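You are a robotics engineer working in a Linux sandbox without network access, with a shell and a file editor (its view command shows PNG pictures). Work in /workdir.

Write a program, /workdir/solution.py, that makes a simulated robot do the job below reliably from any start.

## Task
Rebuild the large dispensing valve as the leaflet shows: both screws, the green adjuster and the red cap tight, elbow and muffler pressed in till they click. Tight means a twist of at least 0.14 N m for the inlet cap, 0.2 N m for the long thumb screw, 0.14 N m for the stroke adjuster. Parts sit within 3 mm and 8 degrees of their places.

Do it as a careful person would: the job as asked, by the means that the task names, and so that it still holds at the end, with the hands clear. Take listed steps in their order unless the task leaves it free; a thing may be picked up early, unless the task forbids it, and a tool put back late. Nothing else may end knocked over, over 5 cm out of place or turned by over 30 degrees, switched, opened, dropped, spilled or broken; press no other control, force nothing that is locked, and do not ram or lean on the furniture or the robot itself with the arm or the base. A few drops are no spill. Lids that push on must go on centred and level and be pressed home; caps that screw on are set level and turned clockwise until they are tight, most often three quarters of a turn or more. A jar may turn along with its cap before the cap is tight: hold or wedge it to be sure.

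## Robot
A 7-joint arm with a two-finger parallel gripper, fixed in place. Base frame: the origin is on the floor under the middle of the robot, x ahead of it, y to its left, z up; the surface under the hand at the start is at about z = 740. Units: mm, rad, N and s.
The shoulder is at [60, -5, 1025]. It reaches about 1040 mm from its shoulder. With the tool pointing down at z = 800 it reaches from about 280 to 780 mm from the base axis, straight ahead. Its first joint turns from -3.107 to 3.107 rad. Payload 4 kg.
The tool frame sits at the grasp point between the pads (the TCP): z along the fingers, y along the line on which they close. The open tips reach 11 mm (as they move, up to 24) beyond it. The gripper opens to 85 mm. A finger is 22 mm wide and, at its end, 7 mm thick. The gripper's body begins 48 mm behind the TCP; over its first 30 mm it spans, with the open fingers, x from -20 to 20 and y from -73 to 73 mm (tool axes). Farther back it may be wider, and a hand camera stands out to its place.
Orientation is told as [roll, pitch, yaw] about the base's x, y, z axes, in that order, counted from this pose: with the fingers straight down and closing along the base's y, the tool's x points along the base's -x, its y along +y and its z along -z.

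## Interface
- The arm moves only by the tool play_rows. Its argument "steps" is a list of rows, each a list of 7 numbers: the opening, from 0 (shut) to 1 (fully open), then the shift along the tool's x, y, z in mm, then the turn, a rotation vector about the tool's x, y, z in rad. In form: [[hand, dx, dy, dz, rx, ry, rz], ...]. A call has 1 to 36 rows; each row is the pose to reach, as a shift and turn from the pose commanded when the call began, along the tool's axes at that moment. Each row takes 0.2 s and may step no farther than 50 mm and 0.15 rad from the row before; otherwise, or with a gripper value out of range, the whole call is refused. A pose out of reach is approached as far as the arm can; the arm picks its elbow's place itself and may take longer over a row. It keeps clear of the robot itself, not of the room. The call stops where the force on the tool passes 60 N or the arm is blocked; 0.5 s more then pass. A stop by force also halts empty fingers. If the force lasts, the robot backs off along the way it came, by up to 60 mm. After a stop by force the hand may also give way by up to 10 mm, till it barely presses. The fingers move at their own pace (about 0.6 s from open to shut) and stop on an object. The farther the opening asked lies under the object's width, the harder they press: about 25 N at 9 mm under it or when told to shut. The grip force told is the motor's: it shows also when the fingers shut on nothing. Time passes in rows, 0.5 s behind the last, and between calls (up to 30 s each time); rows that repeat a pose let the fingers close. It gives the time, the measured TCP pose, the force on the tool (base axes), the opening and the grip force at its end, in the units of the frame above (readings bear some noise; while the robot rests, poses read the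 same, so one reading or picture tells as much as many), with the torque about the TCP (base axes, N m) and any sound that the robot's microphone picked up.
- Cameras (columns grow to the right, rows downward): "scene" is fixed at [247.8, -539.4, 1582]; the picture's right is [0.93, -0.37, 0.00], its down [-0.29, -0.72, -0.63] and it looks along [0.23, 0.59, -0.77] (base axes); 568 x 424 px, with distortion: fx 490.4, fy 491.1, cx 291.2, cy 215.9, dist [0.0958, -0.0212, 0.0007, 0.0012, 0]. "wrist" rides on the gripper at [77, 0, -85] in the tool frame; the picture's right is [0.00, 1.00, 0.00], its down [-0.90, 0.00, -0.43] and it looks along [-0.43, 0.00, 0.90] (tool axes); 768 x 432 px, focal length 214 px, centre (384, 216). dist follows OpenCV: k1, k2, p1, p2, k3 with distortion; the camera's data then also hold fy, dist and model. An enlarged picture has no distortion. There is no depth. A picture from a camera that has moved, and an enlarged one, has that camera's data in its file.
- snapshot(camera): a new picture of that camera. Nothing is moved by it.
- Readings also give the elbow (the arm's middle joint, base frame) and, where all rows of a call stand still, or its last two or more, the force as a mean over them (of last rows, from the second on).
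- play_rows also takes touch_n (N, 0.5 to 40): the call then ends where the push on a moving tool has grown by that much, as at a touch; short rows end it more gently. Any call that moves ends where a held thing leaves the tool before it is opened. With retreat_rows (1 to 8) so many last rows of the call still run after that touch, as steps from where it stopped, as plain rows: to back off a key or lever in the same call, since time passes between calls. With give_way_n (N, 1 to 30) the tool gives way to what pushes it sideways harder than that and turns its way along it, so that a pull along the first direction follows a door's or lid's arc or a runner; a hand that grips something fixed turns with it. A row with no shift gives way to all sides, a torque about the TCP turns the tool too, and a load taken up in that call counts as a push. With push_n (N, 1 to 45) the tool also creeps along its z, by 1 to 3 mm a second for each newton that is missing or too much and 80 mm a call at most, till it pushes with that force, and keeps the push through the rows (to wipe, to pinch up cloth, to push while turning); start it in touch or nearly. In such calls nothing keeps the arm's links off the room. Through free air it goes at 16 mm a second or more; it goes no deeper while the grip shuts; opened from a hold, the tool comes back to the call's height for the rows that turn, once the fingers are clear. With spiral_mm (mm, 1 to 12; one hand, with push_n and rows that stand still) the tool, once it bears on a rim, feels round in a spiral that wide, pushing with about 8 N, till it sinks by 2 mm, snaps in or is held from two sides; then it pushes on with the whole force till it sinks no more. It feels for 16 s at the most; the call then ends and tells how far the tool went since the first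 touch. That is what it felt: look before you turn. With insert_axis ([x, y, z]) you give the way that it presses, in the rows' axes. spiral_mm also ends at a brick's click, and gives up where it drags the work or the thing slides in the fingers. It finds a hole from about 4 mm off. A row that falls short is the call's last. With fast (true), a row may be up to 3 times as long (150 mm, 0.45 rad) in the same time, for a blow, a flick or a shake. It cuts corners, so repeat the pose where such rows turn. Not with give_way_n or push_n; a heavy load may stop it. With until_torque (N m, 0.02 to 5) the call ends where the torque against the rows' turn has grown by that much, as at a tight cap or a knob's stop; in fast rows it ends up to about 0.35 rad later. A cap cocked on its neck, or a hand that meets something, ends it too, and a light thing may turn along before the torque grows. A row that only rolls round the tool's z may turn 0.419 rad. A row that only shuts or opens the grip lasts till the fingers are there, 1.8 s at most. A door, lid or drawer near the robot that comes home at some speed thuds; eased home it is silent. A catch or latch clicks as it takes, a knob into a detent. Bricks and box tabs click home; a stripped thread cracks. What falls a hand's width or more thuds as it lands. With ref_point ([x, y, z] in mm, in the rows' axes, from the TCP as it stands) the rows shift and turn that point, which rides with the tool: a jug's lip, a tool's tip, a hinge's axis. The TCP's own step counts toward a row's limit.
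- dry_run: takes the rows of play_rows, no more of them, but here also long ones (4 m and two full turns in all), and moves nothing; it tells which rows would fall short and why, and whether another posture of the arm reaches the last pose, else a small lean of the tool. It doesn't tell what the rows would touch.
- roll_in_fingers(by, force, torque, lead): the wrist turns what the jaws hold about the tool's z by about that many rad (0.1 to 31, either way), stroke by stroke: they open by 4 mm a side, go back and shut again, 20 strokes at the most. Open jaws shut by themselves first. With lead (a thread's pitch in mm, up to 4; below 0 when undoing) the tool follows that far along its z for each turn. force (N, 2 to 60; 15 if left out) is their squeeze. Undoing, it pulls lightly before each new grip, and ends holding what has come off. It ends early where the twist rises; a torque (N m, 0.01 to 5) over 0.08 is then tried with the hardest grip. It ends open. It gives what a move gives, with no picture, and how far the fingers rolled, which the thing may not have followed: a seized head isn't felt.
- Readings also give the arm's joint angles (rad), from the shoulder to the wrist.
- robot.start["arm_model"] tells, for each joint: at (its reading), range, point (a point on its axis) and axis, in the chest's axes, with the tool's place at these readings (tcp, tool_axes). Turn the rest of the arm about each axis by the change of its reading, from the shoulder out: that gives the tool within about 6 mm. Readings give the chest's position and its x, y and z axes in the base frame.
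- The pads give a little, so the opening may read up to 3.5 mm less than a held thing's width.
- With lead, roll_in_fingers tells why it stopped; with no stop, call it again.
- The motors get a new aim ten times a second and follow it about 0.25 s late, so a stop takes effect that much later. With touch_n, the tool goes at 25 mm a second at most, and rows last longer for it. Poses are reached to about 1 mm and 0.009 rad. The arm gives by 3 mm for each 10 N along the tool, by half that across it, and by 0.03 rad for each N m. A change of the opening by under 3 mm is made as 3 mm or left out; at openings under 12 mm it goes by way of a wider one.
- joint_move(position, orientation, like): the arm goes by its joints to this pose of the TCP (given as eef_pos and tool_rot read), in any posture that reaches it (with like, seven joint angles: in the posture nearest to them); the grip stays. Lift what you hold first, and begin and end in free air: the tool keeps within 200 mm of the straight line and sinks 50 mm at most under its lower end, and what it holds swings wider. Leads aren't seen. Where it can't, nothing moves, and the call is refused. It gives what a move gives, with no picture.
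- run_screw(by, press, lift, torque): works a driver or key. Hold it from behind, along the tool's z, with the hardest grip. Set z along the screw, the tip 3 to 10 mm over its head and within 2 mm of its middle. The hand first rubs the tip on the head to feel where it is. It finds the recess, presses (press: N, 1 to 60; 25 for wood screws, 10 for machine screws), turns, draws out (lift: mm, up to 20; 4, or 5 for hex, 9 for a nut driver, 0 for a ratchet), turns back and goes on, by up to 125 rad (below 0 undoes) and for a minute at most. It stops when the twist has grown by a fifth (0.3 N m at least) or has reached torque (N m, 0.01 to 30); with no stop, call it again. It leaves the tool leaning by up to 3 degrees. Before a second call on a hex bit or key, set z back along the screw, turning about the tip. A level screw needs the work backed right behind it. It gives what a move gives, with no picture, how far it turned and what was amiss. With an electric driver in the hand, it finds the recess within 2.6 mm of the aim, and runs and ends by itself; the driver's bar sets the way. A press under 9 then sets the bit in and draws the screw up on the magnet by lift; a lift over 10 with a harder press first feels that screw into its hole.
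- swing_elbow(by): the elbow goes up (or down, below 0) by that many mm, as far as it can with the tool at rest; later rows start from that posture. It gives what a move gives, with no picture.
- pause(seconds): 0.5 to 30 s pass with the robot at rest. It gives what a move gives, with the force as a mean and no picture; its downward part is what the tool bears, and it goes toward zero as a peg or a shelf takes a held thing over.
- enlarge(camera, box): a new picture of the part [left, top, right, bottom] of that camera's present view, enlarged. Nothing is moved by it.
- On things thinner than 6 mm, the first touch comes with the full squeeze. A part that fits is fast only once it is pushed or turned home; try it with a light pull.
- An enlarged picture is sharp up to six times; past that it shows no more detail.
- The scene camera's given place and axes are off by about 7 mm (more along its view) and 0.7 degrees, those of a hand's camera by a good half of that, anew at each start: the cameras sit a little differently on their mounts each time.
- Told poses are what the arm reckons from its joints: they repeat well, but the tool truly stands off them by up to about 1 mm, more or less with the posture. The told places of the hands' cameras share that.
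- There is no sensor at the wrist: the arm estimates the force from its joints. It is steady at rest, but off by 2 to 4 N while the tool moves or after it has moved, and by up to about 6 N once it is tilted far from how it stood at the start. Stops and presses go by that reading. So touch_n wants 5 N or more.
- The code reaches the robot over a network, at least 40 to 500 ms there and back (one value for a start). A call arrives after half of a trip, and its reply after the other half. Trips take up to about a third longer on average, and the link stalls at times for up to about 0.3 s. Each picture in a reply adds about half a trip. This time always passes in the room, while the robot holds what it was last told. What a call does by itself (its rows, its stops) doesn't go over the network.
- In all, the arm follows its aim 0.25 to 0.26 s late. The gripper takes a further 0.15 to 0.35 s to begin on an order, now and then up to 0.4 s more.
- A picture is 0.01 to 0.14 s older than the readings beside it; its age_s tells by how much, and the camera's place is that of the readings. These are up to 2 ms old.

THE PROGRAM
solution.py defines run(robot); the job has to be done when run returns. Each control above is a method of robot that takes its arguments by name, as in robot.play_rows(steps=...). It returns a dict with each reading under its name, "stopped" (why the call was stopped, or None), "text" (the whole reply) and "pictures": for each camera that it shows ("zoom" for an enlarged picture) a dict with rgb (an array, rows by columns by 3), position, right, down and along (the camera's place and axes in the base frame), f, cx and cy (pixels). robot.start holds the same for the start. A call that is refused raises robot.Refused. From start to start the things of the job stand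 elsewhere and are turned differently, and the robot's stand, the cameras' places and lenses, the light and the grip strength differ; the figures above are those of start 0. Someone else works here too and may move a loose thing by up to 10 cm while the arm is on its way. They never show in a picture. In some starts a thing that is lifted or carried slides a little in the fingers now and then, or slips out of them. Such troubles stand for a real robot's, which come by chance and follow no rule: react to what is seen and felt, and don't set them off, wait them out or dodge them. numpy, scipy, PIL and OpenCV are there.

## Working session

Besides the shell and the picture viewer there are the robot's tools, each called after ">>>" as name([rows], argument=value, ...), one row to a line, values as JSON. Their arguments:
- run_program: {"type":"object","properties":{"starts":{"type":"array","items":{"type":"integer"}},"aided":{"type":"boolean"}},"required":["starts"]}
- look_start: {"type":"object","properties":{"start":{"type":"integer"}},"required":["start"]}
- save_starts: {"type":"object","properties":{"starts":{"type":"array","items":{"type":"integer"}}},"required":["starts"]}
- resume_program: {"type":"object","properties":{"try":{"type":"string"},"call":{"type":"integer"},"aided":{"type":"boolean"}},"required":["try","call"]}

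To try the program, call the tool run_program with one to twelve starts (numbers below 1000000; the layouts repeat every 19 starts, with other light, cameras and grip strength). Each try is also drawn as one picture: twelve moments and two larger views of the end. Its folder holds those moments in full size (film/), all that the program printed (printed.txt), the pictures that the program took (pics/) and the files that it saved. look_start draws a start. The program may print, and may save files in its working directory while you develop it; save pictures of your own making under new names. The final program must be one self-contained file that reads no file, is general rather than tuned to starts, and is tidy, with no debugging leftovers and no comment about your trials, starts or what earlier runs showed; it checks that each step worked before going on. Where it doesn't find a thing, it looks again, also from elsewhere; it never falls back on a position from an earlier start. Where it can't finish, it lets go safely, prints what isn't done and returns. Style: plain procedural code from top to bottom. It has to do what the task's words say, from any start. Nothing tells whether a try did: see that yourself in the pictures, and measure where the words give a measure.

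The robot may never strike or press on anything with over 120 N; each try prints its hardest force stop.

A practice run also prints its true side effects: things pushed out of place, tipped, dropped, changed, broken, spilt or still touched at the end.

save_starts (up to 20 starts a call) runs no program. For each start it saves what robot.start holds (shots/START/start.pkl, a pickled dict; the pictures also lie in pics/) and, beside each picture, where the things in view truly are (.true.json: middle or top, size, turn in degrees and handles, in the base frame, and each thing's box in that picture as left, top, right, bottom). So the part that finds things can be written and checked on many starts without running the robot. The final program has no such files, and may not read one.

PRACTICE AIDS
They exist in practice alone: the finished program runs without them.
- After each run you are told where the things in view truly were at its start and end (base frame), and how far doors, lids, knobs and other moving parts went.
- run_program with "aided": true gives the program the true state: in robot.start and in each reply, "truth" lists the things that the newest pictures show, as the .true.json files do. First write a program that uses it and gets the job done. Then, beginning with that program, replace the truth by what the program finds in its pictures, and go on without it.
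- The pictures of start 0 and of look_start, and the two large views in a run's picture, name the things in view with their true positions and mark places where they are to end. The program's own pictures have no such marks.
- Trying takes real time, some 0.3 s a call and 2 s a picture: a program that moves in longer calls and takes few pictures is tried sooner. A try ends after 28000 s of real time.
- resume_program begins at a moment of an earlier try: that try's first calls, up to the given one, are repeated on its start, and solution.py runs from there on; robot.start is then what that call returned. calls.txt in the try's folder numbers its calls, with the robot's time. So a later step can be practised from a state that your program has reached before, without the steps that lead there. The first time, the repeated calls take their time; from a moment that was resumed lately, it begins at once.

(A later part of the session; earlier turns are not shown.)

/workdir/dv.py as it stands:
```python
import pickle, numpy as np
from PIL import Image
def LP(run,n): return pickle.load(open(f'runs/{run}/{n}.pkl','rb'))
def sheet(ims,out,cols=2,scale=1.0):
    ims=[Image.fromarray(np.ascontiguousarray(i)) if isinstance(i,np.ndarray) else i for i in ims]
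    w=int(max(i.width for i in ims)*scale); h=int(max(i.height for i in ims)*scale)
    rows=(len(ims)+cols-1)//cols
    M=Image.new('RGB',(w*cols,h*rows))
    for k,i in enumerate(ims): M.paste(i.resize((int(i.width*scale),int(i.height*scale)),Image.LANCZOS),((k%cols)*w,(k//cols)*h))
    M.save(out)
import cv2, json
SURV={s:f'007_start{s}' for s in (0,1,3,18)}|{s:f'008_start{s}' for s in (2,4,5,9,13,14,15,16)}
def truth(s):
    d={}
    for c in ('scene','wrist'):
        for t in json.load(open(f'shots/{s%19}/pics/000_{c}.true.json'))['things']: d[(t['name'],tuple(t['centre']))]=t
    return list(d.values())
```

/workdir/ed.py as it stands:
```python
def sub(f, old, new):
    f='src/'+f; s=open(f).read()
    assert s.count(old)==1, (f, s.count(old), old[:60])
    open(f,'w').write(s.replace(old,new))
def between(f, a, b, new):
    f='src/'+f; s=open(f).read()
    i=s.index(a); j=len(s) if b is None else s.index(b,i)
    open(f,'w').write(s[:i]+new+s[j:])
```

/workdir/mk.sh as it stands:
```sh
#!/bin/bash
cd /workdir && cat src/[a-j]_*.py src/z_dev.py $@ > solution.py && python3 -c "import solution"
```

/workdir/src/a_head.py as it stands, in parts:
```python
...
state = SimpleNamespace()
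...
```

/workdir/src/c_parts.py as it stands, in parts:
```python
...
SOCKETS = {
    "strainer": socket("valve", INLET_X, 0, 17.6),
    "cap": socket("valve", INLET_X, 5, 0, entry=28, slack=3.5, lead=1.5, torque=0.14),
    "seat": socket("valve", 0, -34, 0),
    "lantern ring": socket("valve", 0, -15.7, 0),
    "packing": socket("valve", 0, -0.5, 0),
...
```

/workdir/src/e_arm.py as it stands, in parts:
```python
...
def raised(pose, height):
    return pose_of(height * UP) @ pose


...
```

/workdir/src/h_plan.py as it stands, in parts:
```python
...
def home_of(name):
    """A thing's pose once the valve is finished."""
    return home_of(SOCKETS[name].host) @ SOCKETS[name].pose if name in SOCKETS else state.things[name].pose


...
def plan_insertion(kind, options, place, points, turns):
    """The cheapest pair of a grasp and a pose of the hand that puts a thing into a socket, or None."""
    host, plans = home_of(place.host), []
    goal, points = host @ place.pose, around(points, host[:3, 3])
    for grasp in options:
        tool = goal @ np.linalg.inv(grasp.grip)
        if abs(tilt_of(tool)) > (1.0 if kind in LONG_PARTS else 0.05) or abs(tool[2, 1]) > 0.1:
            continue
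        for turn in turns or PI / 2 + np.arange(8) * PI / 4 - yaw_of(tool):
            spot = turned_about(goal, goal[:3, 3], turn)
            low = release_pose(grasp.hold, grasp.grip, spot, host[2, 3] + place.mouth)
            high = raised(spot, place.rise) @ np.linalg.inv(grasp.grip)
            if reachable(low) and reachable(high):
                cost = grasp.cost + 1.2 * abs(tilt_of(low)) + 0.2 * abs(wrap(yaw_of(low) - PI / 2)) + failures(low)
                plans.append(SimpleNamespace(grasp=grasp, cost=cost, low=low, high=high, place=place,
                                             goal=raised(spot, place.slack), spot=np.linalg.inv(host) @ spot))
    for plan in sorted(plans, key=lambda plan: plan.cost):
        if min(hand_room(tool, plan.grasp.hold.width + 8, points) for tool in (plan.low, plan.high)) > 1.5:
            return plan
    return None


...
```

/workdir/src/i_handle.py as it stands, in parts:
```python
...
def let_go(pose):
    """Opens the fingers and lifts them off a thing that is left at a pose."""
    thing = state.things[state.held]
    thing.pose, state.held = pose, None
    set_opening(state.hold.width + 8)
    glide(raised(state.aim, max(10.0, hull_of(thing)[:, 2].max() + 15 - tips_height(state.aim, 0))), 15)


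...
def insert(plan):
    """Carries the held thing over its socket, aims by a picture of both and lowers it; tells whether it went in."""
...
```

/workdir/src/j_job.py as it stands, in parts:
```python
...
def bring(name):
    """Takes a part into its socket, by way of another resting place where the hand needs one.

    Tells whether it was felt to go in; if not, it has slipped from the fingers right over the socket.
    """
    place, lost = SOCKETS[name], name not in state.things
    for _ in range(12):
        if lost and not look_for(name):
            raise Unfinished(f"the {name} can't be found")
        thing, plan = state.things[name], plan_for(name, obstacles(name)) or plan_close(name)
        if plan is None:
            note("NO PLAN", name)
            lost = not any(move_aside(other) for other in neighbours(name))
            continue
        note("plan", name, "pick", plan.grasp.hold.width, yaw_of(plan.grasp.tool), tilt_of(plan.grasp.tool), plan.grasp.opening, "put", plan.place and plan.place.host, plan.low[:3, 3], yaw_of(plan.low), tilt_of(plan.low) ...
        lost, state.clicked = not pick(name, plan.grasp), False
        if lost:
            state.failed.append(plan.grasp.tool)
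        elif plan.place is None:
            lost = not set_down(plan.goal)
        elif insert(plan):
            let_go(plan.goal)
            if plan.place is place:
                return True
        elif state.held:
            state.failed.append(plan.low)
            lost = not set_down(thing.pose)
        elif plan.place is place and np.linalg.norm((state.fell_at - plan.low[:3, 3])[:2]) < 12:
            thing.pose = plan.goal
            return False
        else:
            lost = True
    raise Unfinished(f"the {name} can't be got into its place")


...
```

>>> run_program(starts=[77,86,87,88,89,91,93,85], aided=true)

```text
start 77: the program ran to its end; ended at 820 s after 335 calls; force stops 0; side effects: none; picture: runs/028_start77/film.png
truly, at the start (base frame, mm): carbide seat middle [449.0, 313.0, 749.0], turned -85.0 degrees; lantern ring middle [517.0, 475.0, 747.0], turned 151.0 degrees; stem packing middle [666.0, 469.0, 746.0], turned 11.0 degrees; isolator plate middle [448.0, -233.0, 746.0], turned -88.0 degrees; air cylinder middle [493.0, -24.0, 767.0], turned 76.0 degrees; buffer ring middle [316.0, 24.0, 746.0], turned 42.0 degrees; closing spring middle [459.0, 237.0, 753.0], turned -41.0 degrees; spring cup middle [377.0, 385.0, 745.0], turned 9.0 degrees; cylinder cover middle [376.0, 149.0, 755.0], turned 156.0 degrees; inlet strainer middle [669.0, 22.0, 754.0], turned -155.0 degrees; needle piston middle [386.0, -14.0, 754.0], turned -170.0 degrees; inlet cap middle [456.0, 406.0, 755.0], turned -165.0 degrees; long thumb screw middle [618.0, -38.0, 803.0], turned -90.0 degrees; long thumb screw middle [618.0, -162.0, 803.0], turned -90.0 degrees; stroke adjuster middle [397.0, 242.0, 750.0], turned -138.0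 degrees; air elbow middle [665.0, 158.0, 746.0], turned -73.0 degrees
truly, at the end (base frame, mm): isolator plate middle [518.0, 130.0, 818.0], turned 90.0 degrees; air cylinder middle [518.0, 130.0, 851.0], turned -90.0 degrees; closing spring middle [553.0, -192.0, 750.0], turned 94.0 degrees; spring cup middle [377.0, 385.0, 745.0], turned 9.0 degrees; cylinder cover middle [376.0, 149.0, 755.0], turned 156.0 degrees; needle piston middle [518.0, 130.0, 835.0], turned -145.0 degrees; inlet cap middle [518.0, 212.0, 831.0], turned 53.0 degrees; long thumb screw middle [618.0, -38.0, 803.0], turned -90.0 degrees; long thumb screw middle [618.0, -162.0, 803.0], turned -90.0 degrees; stroke adjuster middle [397.0, 242.0, 750.0], turned -138.0 degrees; air elbow middle [665.0, 158.0, 746.0], turned -73.0 degrees; exhaust muffler middle [587.0, 371.0, 749.0], turned -175.0 degrees; blue elbow middle [360.0, -290.0, 765.0], turned -90.0 degrees
Stopped: the spring can't be found. Not done: spring, cup, cover, first screw, second screw, adjuster, elbow, muffler.
[  95] stock {} missing []
[ 443] LOST plate 34.00 stopped in row 3: the held thing left the tool; the commanded pose is now the measured one None
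[ 659] travel cut stopped in row 19: the held thing left the tool; the commanded pose is now the measured one (254.696573633811, 1.4989408399105402) [
[ 659] LOST spring 9.20 stopped in row 19: the held thing left the tool; the commanded pose is now the measured one thud
[ 743] stock {} missing ['spring']
[ 810] stock {'cup': 0.24} missing ['spring']
done 9

start 86: the program ran to its end; ended at 1608 s after 528 calls; force stops 0; side effects: none; picture: runs/028_start86/film.png
truly, at the start (base frame, mm): carbide seat middle [404.0, -22.0, 749.0], turned -5.0 degrees; lantern ring middle [716.0, 382.0, 747.0], turned -124.0 degrees; stem packing middle [464.0, 281.0, 746.0], turned 58.0 degrees; isolator plate middle [408.0, 66.0, 746.0], turned -136.0 degrees; air cylinder middle [353.0, -152.0, 767.0], turned -145.0 degrees; buffer ring middle [308.0, 10.0, 746.0], turned -57.0 degrees; closing spring middle [510.0, 181.0, 753.0], turned -94.0 degrees; spring cup middle [361.0, 283.0, 745.0], turned -156.0 degrees; cylinder cover middle [492.0, -247.0, 755.0], turned -123.0 degrees; inlet strainer middle [654.0, 51.0, 754.0], turned -45.0 degrees; needle piston middle [455.0, -87.0, 754.0], turned 3.0 degrees; inlet cap middle [481.0, 337.0, 755.0], turned 170.0 degrees; long thumb screw middle [618.0, -138.0, 803.0], turned -90.0 degrees; long thumb screw middle [618.0, -262.0, 803.0], turned -90.0 degrees; stroke adjuster middle [653.0, 108.0, 751.0], turned -143.0 degrees; air elbow middle [554.0, 356.0, 746.0], turned -133.0 degrees
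truly, at the end (base frame, mm): isolator plate middle [518.0, 30.0, 818.0], turned -90.0 degrees; air cylinder middle [518.0, 30.0, 851.0], turned -90.0 degrees; cylinder cover middle [518.0, -5.0, 885.0], turned -90.0 degrees; inlet cap middle [518.0, 112.0, 831.0], turned 47.0 degrees; long thumb screw middle [518.0, -5.0, 863.0], turned 164.0 degrees; long thumb screw middle [518.0, 65.0, 863.0], turned 170.0 degrees; stroke adjuster middle [530.0, 28.0, 920.0], turned 148.0 degrees; air elbow middle [554.0, 356.0, 746.0], turned -133.0 degrees; exhaust muffler middle [355.0, 202.0, 749.0], turned -147.0 degrees
The adjuster doesn't show in its place, but it was let down there and lies nowhere else.
Stopped: the adjuster doesn't get tight. Not done: adjuster, elbow, muffler.
[ 136] stock {'piston': 0.27, 'strainer': 0.23} missing []
[ 480] found again cylinder <[363.59, -244.49, 740.0] [-0.0, -0.0, -2.4365]> 0.56
[ 565] travel cut stopped in row 19: the held thing left the tool; the commanded pose is now the measured one (94.49949450478684, 1.919872715666239) [
[ 565] LOST piston 4.50 stopped in row 19: the held thing left the tool; the commanded pose is now the measured one thud
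[ 577] found again piston <[428.43, -107.93, 754.6] [2.0456, 0.3354, -2.0456]> 0.29
[1284] travel cut stopped in row 6: the held thing left the tool; the commanded pose is now the measured one (229.1327752022131, 2.27221618227255) [0.
[1284] LOST adjuster 17.90 stopped in row 6: the held thing left the tool; the commanded pose is now the measured one thud
[1296] found again adjuster <[383.91, 272.54, 744.66] [-0.0147, 1.3257, 0.0188]> 0.47
[1362] FELT short 2.53 off [0.14, -10.98] [2.0, -1.1, 1.4]
[1454] stock {'strainer': 0.23, 'piston': 0.29} missing ['adjuster']
[1518] stock {'strainer': 0.23, 'piston': 0.29} missing ['adjuster']
done 14

start 87: the program ran to its end; ended at 1581 s after 449 calls; force stops 0; side effects: none; picture: runs/028_start87/film.png
truly, at the start (base frame, mm): carbide seat middle [370.0, 82.0, 749.0], turned 80.0 degrees; lantern ring middle [323.0, 16.0, 747.0], turned -11.0 degrees; stem packing middle [491.0, 318.0, 746.0], turned -16.0 degrees; isolator plate middle [347.0, -132.0, 746.0], turned -122.0 degrees; air cylinder middle [629.0, -22.0, 767.0], turned -34.0 degrees; buffer ring middle [350.0, 289.0, 746.0], turned 171.0 degrees; closing spring middle [720.0, 289.0, 753.0], turned -133.0 degrees; spring cup middle [537.0, 395.0, 745.0], turned -5.0 degrees; cylinder cover middle [514.0, -123.0, 755.0], turned 85.0 degrees; inlet strainer middle [571.0, -112.0, 754.0], turned 23.0 degrees; needle piston middle [400.0, -264.0, 754.0], turned -142.0 degrees; inlet cap middle [416.0, 31.0, 755.0], turned -105.0 degrees; long thumb screw middle [618.0, -138.0, 803.0], turned -90.0 degrees; long thumb screw middle [618.0, -262.0, 803.0], turned -90.0 degrees; stroke adjuster middle [565.0, 270.0, 751.0], turned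 -160.0 degrees; air elbow middle [674.0, 158.0, 746.0], turned -62.0 degrees
truly, at the end (base frame, mm): isolator plate middle [518.0, 31.0, 818.0], turned 90.0 degrees; air cylinder middle [518.0, 31.0, 851.0], turned -90.0 degrees; cylinder cover middle [518.0, 65.0, 885.0], turned 90.0 degrees; inlet cap middle [518.0, 112.0, 831.0], turned -139.0 degrees; long thumb screw middle [518.0, 65.0, 863.0], turned 117.0 degrees; long thumb screw middle [518.0, -5.0, 863.0], turned 169.0 degrees; stroke adjuster middle [518.0, 30.0, 917.0], turned 104.0 degrees; air elbow middle [536.0, -43.0, 746.0], turned -125.0 degrees; exhaust muffler middle [466.0, 268.0, 749.0], turned -124.0 degrees
Stopped: the elbow can't be got into its place. Not done: elbow, muffler.
[ 119] stock {'piston': 0.26} missing []
[ 412] found again plate <[405.41, -85.88, 740.0] [-0.0, 0.0, -1.9767]> 0.57
[ 455] SPIRAL None 0.0, 1.0]]
[ 455] FELT short 5.17 off [0.62, 0.02] [-1.2, -0.6, 7.3]
[ 705] LOST first screw 14.80 stopped in row 5: the held thing left the tool; the commanded pose is now the measured one None
[1432] found again elbow <[517.31, -37.65, 746.5] [1.4292, 0.7723, 0.7723]> 0.42
[1432] NO PLAN elbow
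[1445] NO PLAN elbow
[1457] NO PLAN elbow
[1470] NO PLAN elbow
[1482] NO PLAN elbow
[1495] NO PLAN elbow
done 15

start 88: the simulator could not run this start; take another

start 89: the program ran to its end; ended at 1019 s after 334 calls; force stops 0; side effects: none; picture: runs/028_start89/film.png
truly, at the start (base frame, mm): carbide seat middle [669.0, 324.0, 749.0], turned -86.0 degrees; lantern ring middle [517.0, 267.0, 747.0], turned -56.0 degrees; stem packing middle [497.0, 96.0, 746.0], turned 3.0 degrees; isolator plate middle [464.0, -93.0, 746.0], turned 104.0 degrees; air cylinder middle [723.0, 69.0, 767.0], turned 2.0 degrees; buffer ring middle [622.0, 331.0, 746.0], turned -174.0 degrees; closing spring middle [455.0, 153.0, 753.0], turned 164.0 degrees; spring cup middle [649.0, 229.0, 745.0], turned -179.0 degrees; cylinder cover middle [584.0, -78.0, 755.0], turned -128.0 degrees; inlet strainer middle [472.0, 314.0, 754.0], turned -40.0 degrees; needle piston middle [437.0, -183.0, 754.0], turned 170.0 degrees; inlet cap middle [596.0, 283.0, 755.0], turned -83.0 degrees; long thumb screw middle [718.0, -88.0, 803.0], turned -90.0 degrees; long thumb screw middle [718.0, -212.0, 803.0], turned -90.0 degrees; stroke adjuster middle [699.0, 160.0, 751.0], turned -21.0 degrees; air elbow middle [776.0, 345.0, 746.0], turned 168.0 degrees
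truly, at the end (base frame, mm): isolator plate middle [618.0, 80.0, 818.0], turned 90.0 degrees; air cylinder middle [618.0, 80.0, 851.0], turned -90.0 degrees; cylinder cover middle [618.0, 115.0, 885.0], turned 90.0 degrees; inlet cap middle [618.0, 162.0, 831.0], turned 154.0 degrees; long thumb screw middle [692.0, -128.0, 748.0], turned -157.0 degrees; long thumb screw middle [618.0, 115.0, 863.0], turned 170.0 degrees; stroke adjuster middle [699.0, 160.0, 751.0], turned -21.0 degrees; air elbow middle [776.0, 345.0, 746.0], turned 168.0 degrees; exhaust muffler middle [417.0, 340.0, 749.0], turned -48.0 degrees
Stopped: the second screw can't be got into its place. Not done: second screw, adjuster, elbow, muffler.
[ 128] stock {'tall rack': 0.29} missing []
[ 162] LOST strainer 5.00 None None
[ 166] found again strainer <[522.3, 312.45, 740.0] [0.0, -0.0, 0.0]> 0.28
[ 930] travel cut stopped in row 9: the held thing left the tool; the commanded pose is now the measured one (92.29991715964874, 0.8958276595491323) [
[ 930] LOST second screw 14.40 stopped in row 9: the held thing left the tool; the commanded pose is now the measured one thud
[ 936] found again second screw <[695.05, -70.15, 742.85] [1.2015, 1.1053, -1.3135]> 0.28
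[ 936] NO PLAN second screw
[ 945] NO PLAN second screw
[ 952] NO PLAN second screw
[ 959] NO PLAN second screw
[ 966] NO PLAN second screw
[ 973] NO PLAN second screw
done 13

start 91: the program ran to its end; ended at 1826 s after 593 calls; force stops 0; side effects: dv elbow on the floor; picture: runs/028_start91/film.png
truly, at the start (base frame, mm): carbide seat middle [663.0, 398.0, 749.0], turned -104.0 degrees; lantern ring middle [626.0, 258.0, 747.0], turned 109.0 degrees; stem packing middle [834.0, 400.0, 746.0], turned 177.0 degrees; isolator plate middle [874.0, -148.0, 746.0], turned 100.0 degrees; air cylinder middle [445.0, 113.0, 767.0], turned 48.0 degrees; buffer ring middle [725.0, 163.0, 746.0], turned -44.0 degrees; closing spring middle [497.0, 359.0, 753.0], turned 102.0 degrees; spring cup middle [455.0, 396.0, 745.0], turned 83.0 degrees; cylinder cover middle [587.0, -135.0, 755.0], turned -76.0 degrees; inlet strainer middle [667.0, 242.0, 754.0], turned -69.0 degrees; needle piston middle [711.0, 115.0, 755.0], turned 42.0 degrees; inlet cap middle [529.0, 234.0, 755.0], turned -171.0 degrees; long thumb screw middle [718.0, -88.0, 803.0], turned -90.0 degrees; long thumb screw middle [718.0, -212.0, 803.0], turned -90.0 degrees; stroke adjuster middle [407.0, 257.0, 751.0], turned -121.0 degrees; air elbow middle [561.0, 13.0, 749.0], turned 145.0 degrees
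truly, at the end (base frame, mm): isolator plate middle [618.0, 80.0, 818.0], turned -90.0 degrees; air cylinder middle [618.0, 80.0, 851.0], turned 90.0 degrees; cylinder cover middle [618.0, 116.0, 885.0], turned 90.0 degrees; inlet cap middle [618.0, 162.0, 831.0], turned 80.0 degrees; long thumb screw middle [618.0, 45.0, 863.0], turned 175.0 degrees; long thumb screw middle [618.0, 115.0, 863.0], turned 168.0 degrees; stroke adjuster middle [618.0, 81.0, 917.0], turned 95.0 degrees; air elbow middle [305.0, 41.0, 6.0], turned 157.0 degrees; exhaust muffler middle [644.0, 313.0, 749.0], turned -104.0 degrees
The buffer ring doesn't show in its place, but it was let down there and lies nowhere else.
Stopped: the elbow can't be found. Not done: elbow, muffler.
[ 122] stock {} missing []
[ 350] travel cut stopped in row 6: the held thing left the tool; the commanded pose is now the measured one (224.23138766141105, 0.8276532915305506) 
[ 350] LOST seat 11.20 stopped in row 6: the held thing left the tool; the commanded pose is now the measured one thud
[ 356] found again seat <[507.36, -161.64, 740.0] [-0.0, -0.0, 0.0]> 0.58
[ 640] stock {} missing ['buffer ring', 'elbow']
[ 660] travel cut None (44.343820733758456, 0.004218836440892277) [-1.43, -1.31, -0.65, 1.86, -1.0, 2.04, 0.33] <[261.55, 307.18, 1035.0] [3.086, -0.2
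[ 716] stock {} missing ['buffer ring']
[1142] LOST second screw 14.80 stopped in row 5: the held thing left the tool; the commanded pose is now the measured one None
[1676] travel cut stopped in row 5: the held thing left the tool; the commanded pose is now the measured one (100.31341230370194, 0.6928072996405129) 
[1676] LOST elbow 2.70 stopped in row 5: the held thing left the tool; the commanded pose is now the measured one None
[1683] found again elbow <[447.79, -15.39, 746.5] [-0.4247, -1.9894, 1.9894]> 0.38
[1699] travel cut stopped in row 9: the held thing left the tool; the commanded pose is now the measured one (177.24584365389512, 3.1272049987101163) 
done 15

start 93: the program ran to its end; ended at 1532 s after 475 calls; force stops 0; side effects: none; picture: runs/028_start93/film.png
truly, at the start (base frame, mm): carbide seat middle [411.0, 178.0, 749.0], turned -120.0 degrees; lantern ring middle [534.0, 341.0, 747.0], turned 95.0 degrees; stem packing middle [482.0, 373.0, 746.0], turned 7.0 degrees; isolator plate middle [621.0, 85.0, 746.0], turned -72.0 degrees; air cylinder middle [356.0, -72.0, 767.0], turned 86.0 degrees; buffer ring middle [332.0, 204.0, 746.0], turned 30.0 degrees; closing spring middle [314.0, 414.0, 753.0], turned 4.0 degrees; spring cup middle [312.0, 362.0, 745.0], turned -82.0 degrees; cylinder cover middle [449.0, -152.0, 755.0], turned -115.0 degrees; inlet strainer middle [439.0, 90.0, 754.0], turned -86.0 degrees; needle piston middle [452.0, 5.0, 754.0], turned -62.0 degrees; inlet cap middle [629.0, 210.0, 755.0], turned 14.0 degrees; long thumb screw middle [618.0, -38.0, 803.0], turned -90.0 degrees; long thumb screw middle [618.0, -162.0, 803.0], turned -90.0 degrees; stroke adjuster middle [399.0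, 333.0, 751.0], turned -139.0 degrees; air elbow middle [683.0, 371.0, 746.0], turned -15.0 degrees
truly, at the end (base frame, mm): isolator plate middle [518.0, 130.0, 818.0], turned -89.0 degrees; air cylinder middle [518.0, 130.0, 851.0], turned -90.0 degrees; cylinder cover middle [518.0, 165.0, 885.0], turned 90.0 degrees; inlet cap middle [518.0, 212.0, 831.0], turned -128.0 degrees; long thumb screw middle [518.0, 95.0, 863.0], turned 146.0 degrees; long thumb screw middle [518.0, 165.0, 863.0], turned 166.0 degrees; stroke adjuster middle [518.0, 130.0, 917.0], turned 93.0 degrees; air elbow middle [610.0, 41.0, 746.0], turned 70.0 degrees; exhaust muffler middle [565.0, 418.0, 749.0], turned 82.0 degrees; blue elbow middle [360.0, -290.0, 765.0], turned -90.0 degrees
Stopped: the elbow doesn't stay in its place. Not done: elbow, muffler.
[ 119] stock {'piston': 0.21} missing []
[ 396] LOST plate 33.50 stopped in row 3: the held thing left the tool; the commanded pose is now the measured one None
[ 450] SPIRAL stopped in row 3: it sank and bears again, or is held from two sides; the commanded pose is now the measured one 0]]
stopped in row 3: i
[ 450] FELT short 0.02 off [-0.43, -0.29] [-1.1, 0.4, -2.2]
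[1370] found again elbow <[514.75, -17.26, 746.5] [-1.1658, 1.2745, -1.2745]> 0.40
[1434] found again elbow <[554.55, -61.06, 746.5] [0.5345, -1.9139, -1.9139]> 0.41
[1481] SPIRAL stopped in row 3: it sank and bears again, or is held from two sides; the commanded pose is now the measured one 0]]
stopped in row 3: i
[1481] FELT short 0.21 off [-1.87, -3.5] [-1.4, -0.1, 1.2]
[1529] found again elbow <[630.64, 41.53, 746.5] [1.0355, -1.4469, -1.4469]> 0.43
done 15

start 85: the program ran to its end; ended at 1582 s after 417 calls; force stops 0; side effects: none; picture: runs/028_start85/film.png
truly, at the start (base frame, mm): carbide seat middle [738.0, -35.0, 749.0], turned 67.0 degrees; lantern ring middle [470.0, -23.0, 747.0], turned 88.0 degrees; stem packing middle [543.0, 150.0, 746.0], turned -172.0 degrees; isolator plate middle [440.0, -376.0, 746.0], turned 143.0 degrees; air cylinder middle [575.0, -407.0, 767.0], turned -63.0 degrees; buffer ring middle [708.0, 34.0, 746.0], turned 53.0 degrees; closing spring middle [759.0, 29.0, 753.0], turned -174.0 degrees; spring cup middle [443.0, 246.0, 745.0], turned -60.0 degrees; cylinder cover middle [592.0, -172.0, 755.0], turned 154.0 degrees; inlet strainer middle [606.0, 190.0, 754.0], turned -6.0 degrees; needle piston middle [469.0, -225.0, 754.0], turned -5.0 degrees; inlet cap middle [596.0, 136.0, 755.0], turned -130.0 degrees; long thumb screw middle [718.0, -238.0, 803.0], turned -90.0 degrees; long thumb screw middle [718.0, -362.0, 803.0], turned -90.0 degrees; stroke adjuster middle [472.0, 309.0, 751.0], turned -170.0 degrees; air elbow middle [773.0, 110.0, 746.0], turned -100.0 degrees
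truly, at the end (base frame, mm): isolator plate middle [618.0, -70.0, 818.0], turned 90.0 degrees; air cylinder middle [618.0, -70.0, 851.0], turned -90.0 degrees; cylinder cover middle [618.0, -35.0, 885.0], turned 90.0 degrees; inlet cap middle [618.0, 12.0, 831.0], turned 125.0 degrees; long thumb screw middle [618.0, -105.0, 863.0], turned 160.0 degrees; long thumb screw middle [618.0, -35.0, 863.0], turned -178.0 degrees; stroke adjuster middle [618.0, -70.0, 917.0], turned 48.0 degrees; air elbow middle [625.0, -137.0, 746.0], turned -124.0 degrees; exhaust muffler middle [519.0, -10.0, 749.0], turned -56.0 degrees
Stopped: the elbow can't be got into its place. Not done: elbow, muffler.
[ 132] stock {'tall rack': 0.26} missing []
[1329] LOST elbow 15.30 None None
[1335] found again elbow <[738.48, 33.23, 746.5] [-1.0991, 1.3666, -1.3666]> 0.43
[1384] SPIRAL stopped in row 3: it sank and bears again, or is held from two sides; the commanded pose is now the measured one 0]]
stopped in row 3: i
[1384] FELT short 0.62 off [-1.37, -2.19] [-0.7, -0.3, 3.5]
[1438] found again elbow <[605.34, -131.26, 746.5] [1.4262, 0.7804, 0.7804]> 0.39
[1438] NO PLAN elbow
[1451] NO PLAN elbow
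[1462] NO PLAN elbow
[1474] NO PLAN elbow
[1487] NO PLAN elbow
[1498] NO PLAN elbow
done 15
```

```bash
cd /workdir && python3 - <<'EOF'
from ed import *
sub('h_plan.py','''                plans.append(SimpleNamespace(grasp=grasp, cost=cost, low=low, high=high, place=place,
                                             goal=raised(spot, place.slack), spot=np.linalg.inv(host) @ spot))''','''                plans.append(SimpleNamespace(grasp=grasp, cost=cost, low=low, high=high, place=place,
                                             spot=np.linalg.inv(host) @ spot))''')
sub('j_job.py','''        elif insert(plan):
            let_go(plan.goal)
''','''        elif insert(plan):
            let_go(seated if plan.place is place else state.things[plan.place.host].pose @ plan.spot)
''')
sub('j_job.py','thing.pose = plan.goal','thing.pose = seated')
sub('j_job.py','''    place, lost = SOCKETS[name], name not in state.things
''','''    place, lost = SOCKETS[name], name not in state.things
    seated = raised(home_of(name), place.slack)
''')
EOF
./mk.sh; cat ov.py; F() { grep -v "checkpoint\|^[a-z]" runs/028_start$1/log.txt | sed -n "/$2/,/$3/p" | cut -c1-210; }; F 77 "plan spring" XXX; ls runs/028_start77 | grep "look_for"; F 86 "plan adjuster" "stock"; ls runs/028_start86 | grep "adjuster"; F 91 "plan buffer" "stock"; F 91 "plan elbow" XXX;
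```

```text
import sys,glob
from dv import *
run=sys.argv[1]; pats=sys.argv[2:]
fs=sorted({f for p in pats for f in glob.glob(f'runs/{run}/o*{p}*.jpg')})
from PIL import ImageDraw
ims=[]
for f in fs[:20]:
    i=Image.open(f).convert('RGB'); ImageDraw.Draw(i).text((4,4),f.split('/')[-1][:-4],fill=(255,255,0),font_size=26,stroke_width=2,stroke_fill=(0,0,0)); ims.append(i)
cols=1 if len(ims)==1 else 2 if len(ims)<=4 else 3 if len(ims)<=12 else 4
sheet(ims,'v/o.png',cols,{1:1.3,2:0.85,3:0.6,4:0.45}[cols])
[ 627] plan spring pick 19.70 -0.31 -0.20 43.70 put None [488.38, -171.35, 776.78] -3.52 -0.20
[ 646] refit spring [0.57] moved [1.82, 0.1, 0.0]
[ 646]    truth spring [-1.29, 0.87, 1.2] tilt 0 yaw -41.00
[ 652] closed spring 0.00 off [-0.22, 0.04, 0.02] [-0.3, -0.8, 1.1]
[ 654] lifted [-0.9, -0.6, -0.3]
[ 659] travel cut stopped in row 19: the held thing left the tool; the commanded pose is now the measured one (254.696573633811, 1.4989408399105402) [0.52, 0.56, 0.58, 1.49, -0.12, 1.26, 1.17] <[488.61, -171.39
[ 659] LOST spring 9.20 stopped in row 19: the held thing left the tool; the commanded pose is now the measured one thud
[ 664] refit spring [0.009] moved [2.01, 0.7, 0.0]
[ 743] screw in rack 0.34 [-0.01, -62.9, 4.0]
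[ 743] screw in rack 0.00 [-2.5, 0.16, 4.0]
[ 743] screw in rack 0.32 [0.06, 62.85, 4.0]
[ 743] stock {} missing ['spring']
[ 810] screw in rack 0.33 [-0.16, -62.26, 4.0]
[ 810] screw in rack 0.00 [-3.37, 0.1, 4.0]
[ 810] screw in rack 0.33 [0.01, 62.66, 4.0]
[ 810] stock {'cup': 0.24} missing ['spring']
o041_look_for_spring.jpg
o041_look_for_spring.pkl
o042_look_for_spring.jpg
o042_look_for_spring.pkl
o043_look_for_spring.jpg
o043_look_for_spring.pkl
[1245] plan adjuster pick 14.10 -2.49 0.00 38.10 put None [465.7, 262.22, 768.48] -2.57 0.00
[1255] refit adjuster [0.52] moved [0.47, 0.36, -0.0]
[1255]    truth adjuster [-0.6, 0.54, 0.04] tilt 76 yaw -143.00
[1261] closed adjuster 0.00 off [0.29, -0.11, 0.22] [1.5, 1.4, 0.4]
[1263] lifted [0.7, 0.6, -0.3]
[1269] set down [0.53, -0.14, 0.6] [0.3, 0.5, 1.3]
[1272] plan adjuster pick 28.20 -2.57 -0.35 52.20 put cover [518.38, 44.22, 946.19] -4.71 0.98
[1274] refit adjuster [0.48] moved [1.67, 0.2, -0.0]
[1274]    truth adjuster [-1.32, -0.37, -0.96] tilt 76 yaw -110.00
[1280] closed adjuster -1.00 off [-0.14, -0.18, -0.27] [-0.4, 0.6, -0.2]
[1282] lifted [0.6, 0.4, -0.9]
[1284] travel cut stopped in row 6: the held thing left the tool; the commanded pose is now the measured one (229.1327752022131, 2.27221618227255) [0.57, 0.76, 0.08, 0.89, -0.07, 1.8, -0.05] <[518.34, 44.01, 96
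[1284] LOST adjuster 17.90 stopped in row 6: the held thing left the tool; the commanded pose is now the measured one thud
[1288] refit adjuster [0.013] moved [1.69, 5.49, -0.0]
[1296] found again adjuster <[383.91, 272.54, 744.66] [-0.0147, 1.3257, 0.0188]> 0.47
[1296] plan adjuster pick 28.20 -3.12 -0.65 52.20 put cover [518.38, 40.59, 950.12] 1.57 0.68
[1301] refit adjuster [0.46] moved [1.5, -0.05, -0.0]
[1301]    truth adjuster [-2.62, 0.72, 0.04] tilt 76 yaw -113.00
[1308] closed adjuster -0.70 off [-0.26, 0.12, 0.59] [0.3, 0.9, 2.2]
[1309] lifted [-1.0, 0.0, 0.5]
[1316] grip adjuster [0.45, 0.44] [0.02, -0.77, 0.04, 0.0] [0.03, -0.8, 0.04, 0.01] 
[1316]    truth adjuster [0.26, 0.18, -2.57] tilt 0 yaw 119.00
[1320] host 0.64 [0.24, 0.38, 0.0] aim error [0.54, 0.12, 0.13]
[1322] lowered adjuster short 2.83 off [-0.163, 0.018] [0.1, 0.1, -0.6] None
[1327] PECK 3 0 [0.04, 0.82, 0.5] [-0.6, -3.0, 0.5]
[1332] PECK -3 0 [0.24, -0.08, 0.6] [0.5, 0.5, -0.1]
[1337] PECK 0 2 [-0.86, -0.18, 0.9] [3.9, 1.3, 0.7]
[1341] PECK 0 -2 [0.44, -0.38, 0.8] [0.1, -0.6, 0.4]
[1346] PECK 6.50 0 [0.24, 6.62, 1.3] [0.6, 1.7, -1.3]
[1352] PECK -6.50 0 [0.54, -3.88, 1.8] [-0.9, 4.9, 2.5]
[1356] PECK 10 0 [-0.26, 7.12, 6.1] [0.9, 1.3, -0.7]
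[1362] PECK -10 0 [0.14, -10.98, -0.3] [2.0, -1.1, 1.4]
[1362] FELT short 2.53 off [0.14, -10.98] [2.0, -1.1, 1.4]
[1368] check adjuster e 0.10 c 0.13 off [-0.24, 0.73, 10.04] 0.00
[1374] check adjuster e 0.01 c 0.53 off [-0.5, 0.18, 4.3] -0.00
[1379] check adjuster e 0.23 c 0.69 off [-0.02, 0.7, 11.88] 0.00
[1454] screw in rack 0.00 [-4.34, -64.64, 4.0]
[1454] screw in rack 0.00 [-4.37, -0.02, 4.0]
[1454] screw in rack 0.00 [10.36, 73.32, 4.0]
[1454] stock {'strainer': 0.23, 'piston': 0.29} missing ['adjuster']
o061_refit_adjuster.jpg
o061_refit_adjuster.pkl
o062_refit_adjuster.jpg
o062_refit_adjuster.pkl
o063_refit_adjuster.jpg
o063_refit_adjuster.pkl
o064_look_for_adjuster.jpg
o064_look_for_adjuster.pkl
o065_look_for_adjuster.jpg
o065_look_for_adjuster.pkl
o066_refit_adjuster.jpg
o066_refit_adjuster.pkl
o067_insert_adjuster.jpg
o067_insert_adjuster.pkl
o068_check_adjuster.jpg
o068_check_adjuster.pkl
o069_check_adjuster.jpg
o069_check_adjuster.pkl
o070_check_adjuster.jpg
o070_check_adjuster.pkl
o071_look_for_adjuster.jpg
o071_look_for_adjuster.pkl
o072_look_for_adjuster.jpg
o072_look_for_adjuster.pkl
o073_look_for_adjuster.jpg
o073_look_for_adjuster.pkl
[ 533] plan buffer ring pick 28 -2.20 0.00 44 put cylinder [617.72, 80.36, 896.44] 1.57 -0.00
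[ 542] refit buffer ring [0.64] moved [-1.12, 0.49, 0.0]
[ 542]    truth buffer ring [0.28, -0.43, -0.0] tilt 0 yaw -44.00
[ 546] closed buffer ring 0.10 off [0.18, 0.27, -0.3] [-0.3, -0.1, -0.7]
[ 547] lifted [-0.6, 1.7, -2.9]
[ 550] grip buffer ring [0.42, 0.51] [-0.3, -1.48, 1.1, -0.0] [-0.29, -1.7, 1.26, -0.05] 
[ 550]    truth buffer ring [1.23, 0.9, 2.06] tilt 0 yaw -10.00
[ 553] host 0.52 [-0.33, 0.39, 0.0] aim error [0.33, 0.23, -0.44]
[ 554] lowered buffer ring short -0.56 off [-0.172, 0.128] [1.5, 0.5, -2.0] None
[ 564] check buffer ring e 0.22 c 0.77 off [0.22, 0.42, 11.8] -0.00
[ 568] check buffer ring e 0.13 c 0.85 off [0.7, -0.03, 11.88] -0.00
[ 573] check buffer ring e 0.14 c 0.97 off [-0.03, -0.01, 11.84] -0.00
[ 640] screw in rack 0.31 [0.21, -62.94, 4.0]
[ 640] screw in rack 0.08 [3.38, 0.97, 4.0]
[ 640] screw in rack 0.36 [-0.05, 62.9, 4.0]
[ 640] stock {} missing ['buffer ring', 'elbow']
[1653] plan elbow pick 13 0.96 -0.65 37 put None [532.02, -140.84, 768.16] -4.19 -0.65
[1653] tight travel 7.70 10.94
[1668] refit elbow [0.43] moved [0.52, 0.4, 0.0]
[1668]    truth elbow [-1.24, -0.25, 2.5] tilt 90 yaw 145.00
[1673] closed elbow -0.60 off [-0.12, 0.26, 0.64] [0.1, 1.1, 0.8]
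[1674] lifted [-0.6, -1.4, -1.8]
[1676] travel cut stopped in row 5: the held thing left the tool; the commanded pose is now the measured one (100.31341230370194, 0.6928072996405129) [-0.36, 0.82, 0.19, 1.61, -0.83, 1.16, -0.71] <[531.98, -140
[1676] LOST elbow 2.70 stopped in row 5: the held thing left the tool; the commanded pose is now the measured one None
[1681] refit elbow [0.018] moved [10.92, 1.25, -0.0]
[1683] found again elbow <[447.79, -15.39, 746.5] [-0.4247, -1.9894, 1.9894]> 0.38
[1683] plan elbow pick 25.40 1.15 -0.65 49.40 put cover [624.05, -10.95, 923.2] -1.57 0.92
[1691] refit elbow [0.41] moved [0.77, 0.02, 0.0]
[1691]    truth elbow [-0.27, -1.34, -0.5] tilt 90 yaw 156.00
[1695] closed elbow 0.30 off [-0.31, 0.59, 0.38] [1.1, -0.5, 0.2]
[1697] lifted [-0.9, 0.5, -0.5]
[1699] travel cut stopped in row 9: the held thing left the tool; the commanded pose is now the measured one (177.24584365389512, 3.1272049987101163) [-0.22, 0.41, 0.3, 1.73, -0.53, 1.31, -0.83] <[624.13, -11.3
[1699] LOST elbow 15.60 stopped in row 9: the held thing left the tool; the commanded pose is now the measured one thud
[1705] refit elbow [0.005] moved [0.76, 9.27, 0.0]
[1759] screw in rack 0.04 [3.5, -59.3, 4.0]
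[1759] screw in rack 0.06 [2.87, 0.07, 4.0]
[1759] screw in rack 0.01 [9.98, 73.73, 4.0]
[1759] stock {} missing ['elbow']
[1815] screw in rack 0.04 [3.54, -59.3, 4.0]
[1815] screw in rack 0.05 [1.86, -0.08, 4.0]
[1815] screw in rack 0.02 [10.96, 73.6, 4.0]
[1815] stock {} missing ['elbow']
```

```bash
cd /workdir && python3 - <<'EOF'
from dv import *
import glob
from PIL import ImageDraw
fs=[glob.glob(p)[0] for p in ['runs/028_start77/o041*.jpg','runs/028_start77/o042*.jpg','runs/028_start86/o067*.jpg','runs/028_start86/o068*.jpg','runs/028_start91/o*insert_buffer*.jpg','runs/028_start91/o*check_buffer*.jpg','runs/028_start89/o*look_for_second*.jpg']]+sorted(glob.glob('runs/028_start91/o*check_buffer*.jpg'))[1:]
ims=[]
for f in fs:
    i=Image.open(f).convert('RGB'); ImageDraw.Draw(i).text((4,4),f[9:-4],fill=(255,255,0),font_size=26,stroke_width=2,stroke_fill=(0,0,0)); ims.append(i)
sheet(ims,'v/o.png',3,.62)
EOF
grep -A3 "659\] travel cut" runs/028_start77/log.txt | cut -c1-100; grep -A2 "1699\] travel cut" runs/028_start91/log.txt | cut -c1-100;  grep -A2 "1676\] travel cut" runs/028_start91/log.txt | cut -c1-100
```

```text
[ 659] travel cut stopped in row 19: the held thing left the tool; the commanded pose is now the mea
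eef_pos: [522.6, 22.6, 958.3]
tool_rot: [0.002, -0.199, -2.02]
contact_force: [0.5, 0.9, 2.4]
[1699] travel cut stopped in row 9: the held thing left the tool; the commanded pose is now the meas
eef_pos: [451.4, -46.0, 969.1]
tool_rot: [-0.003, -0.454, 1.593]
[1676] travel cut stopped in row 5: the held thing left the tool; the commanded pose is now the meas
eef_pos: [547.8, -51.8, 832.5]
tool_rot: [0.002, -0.647, 1.403]
```

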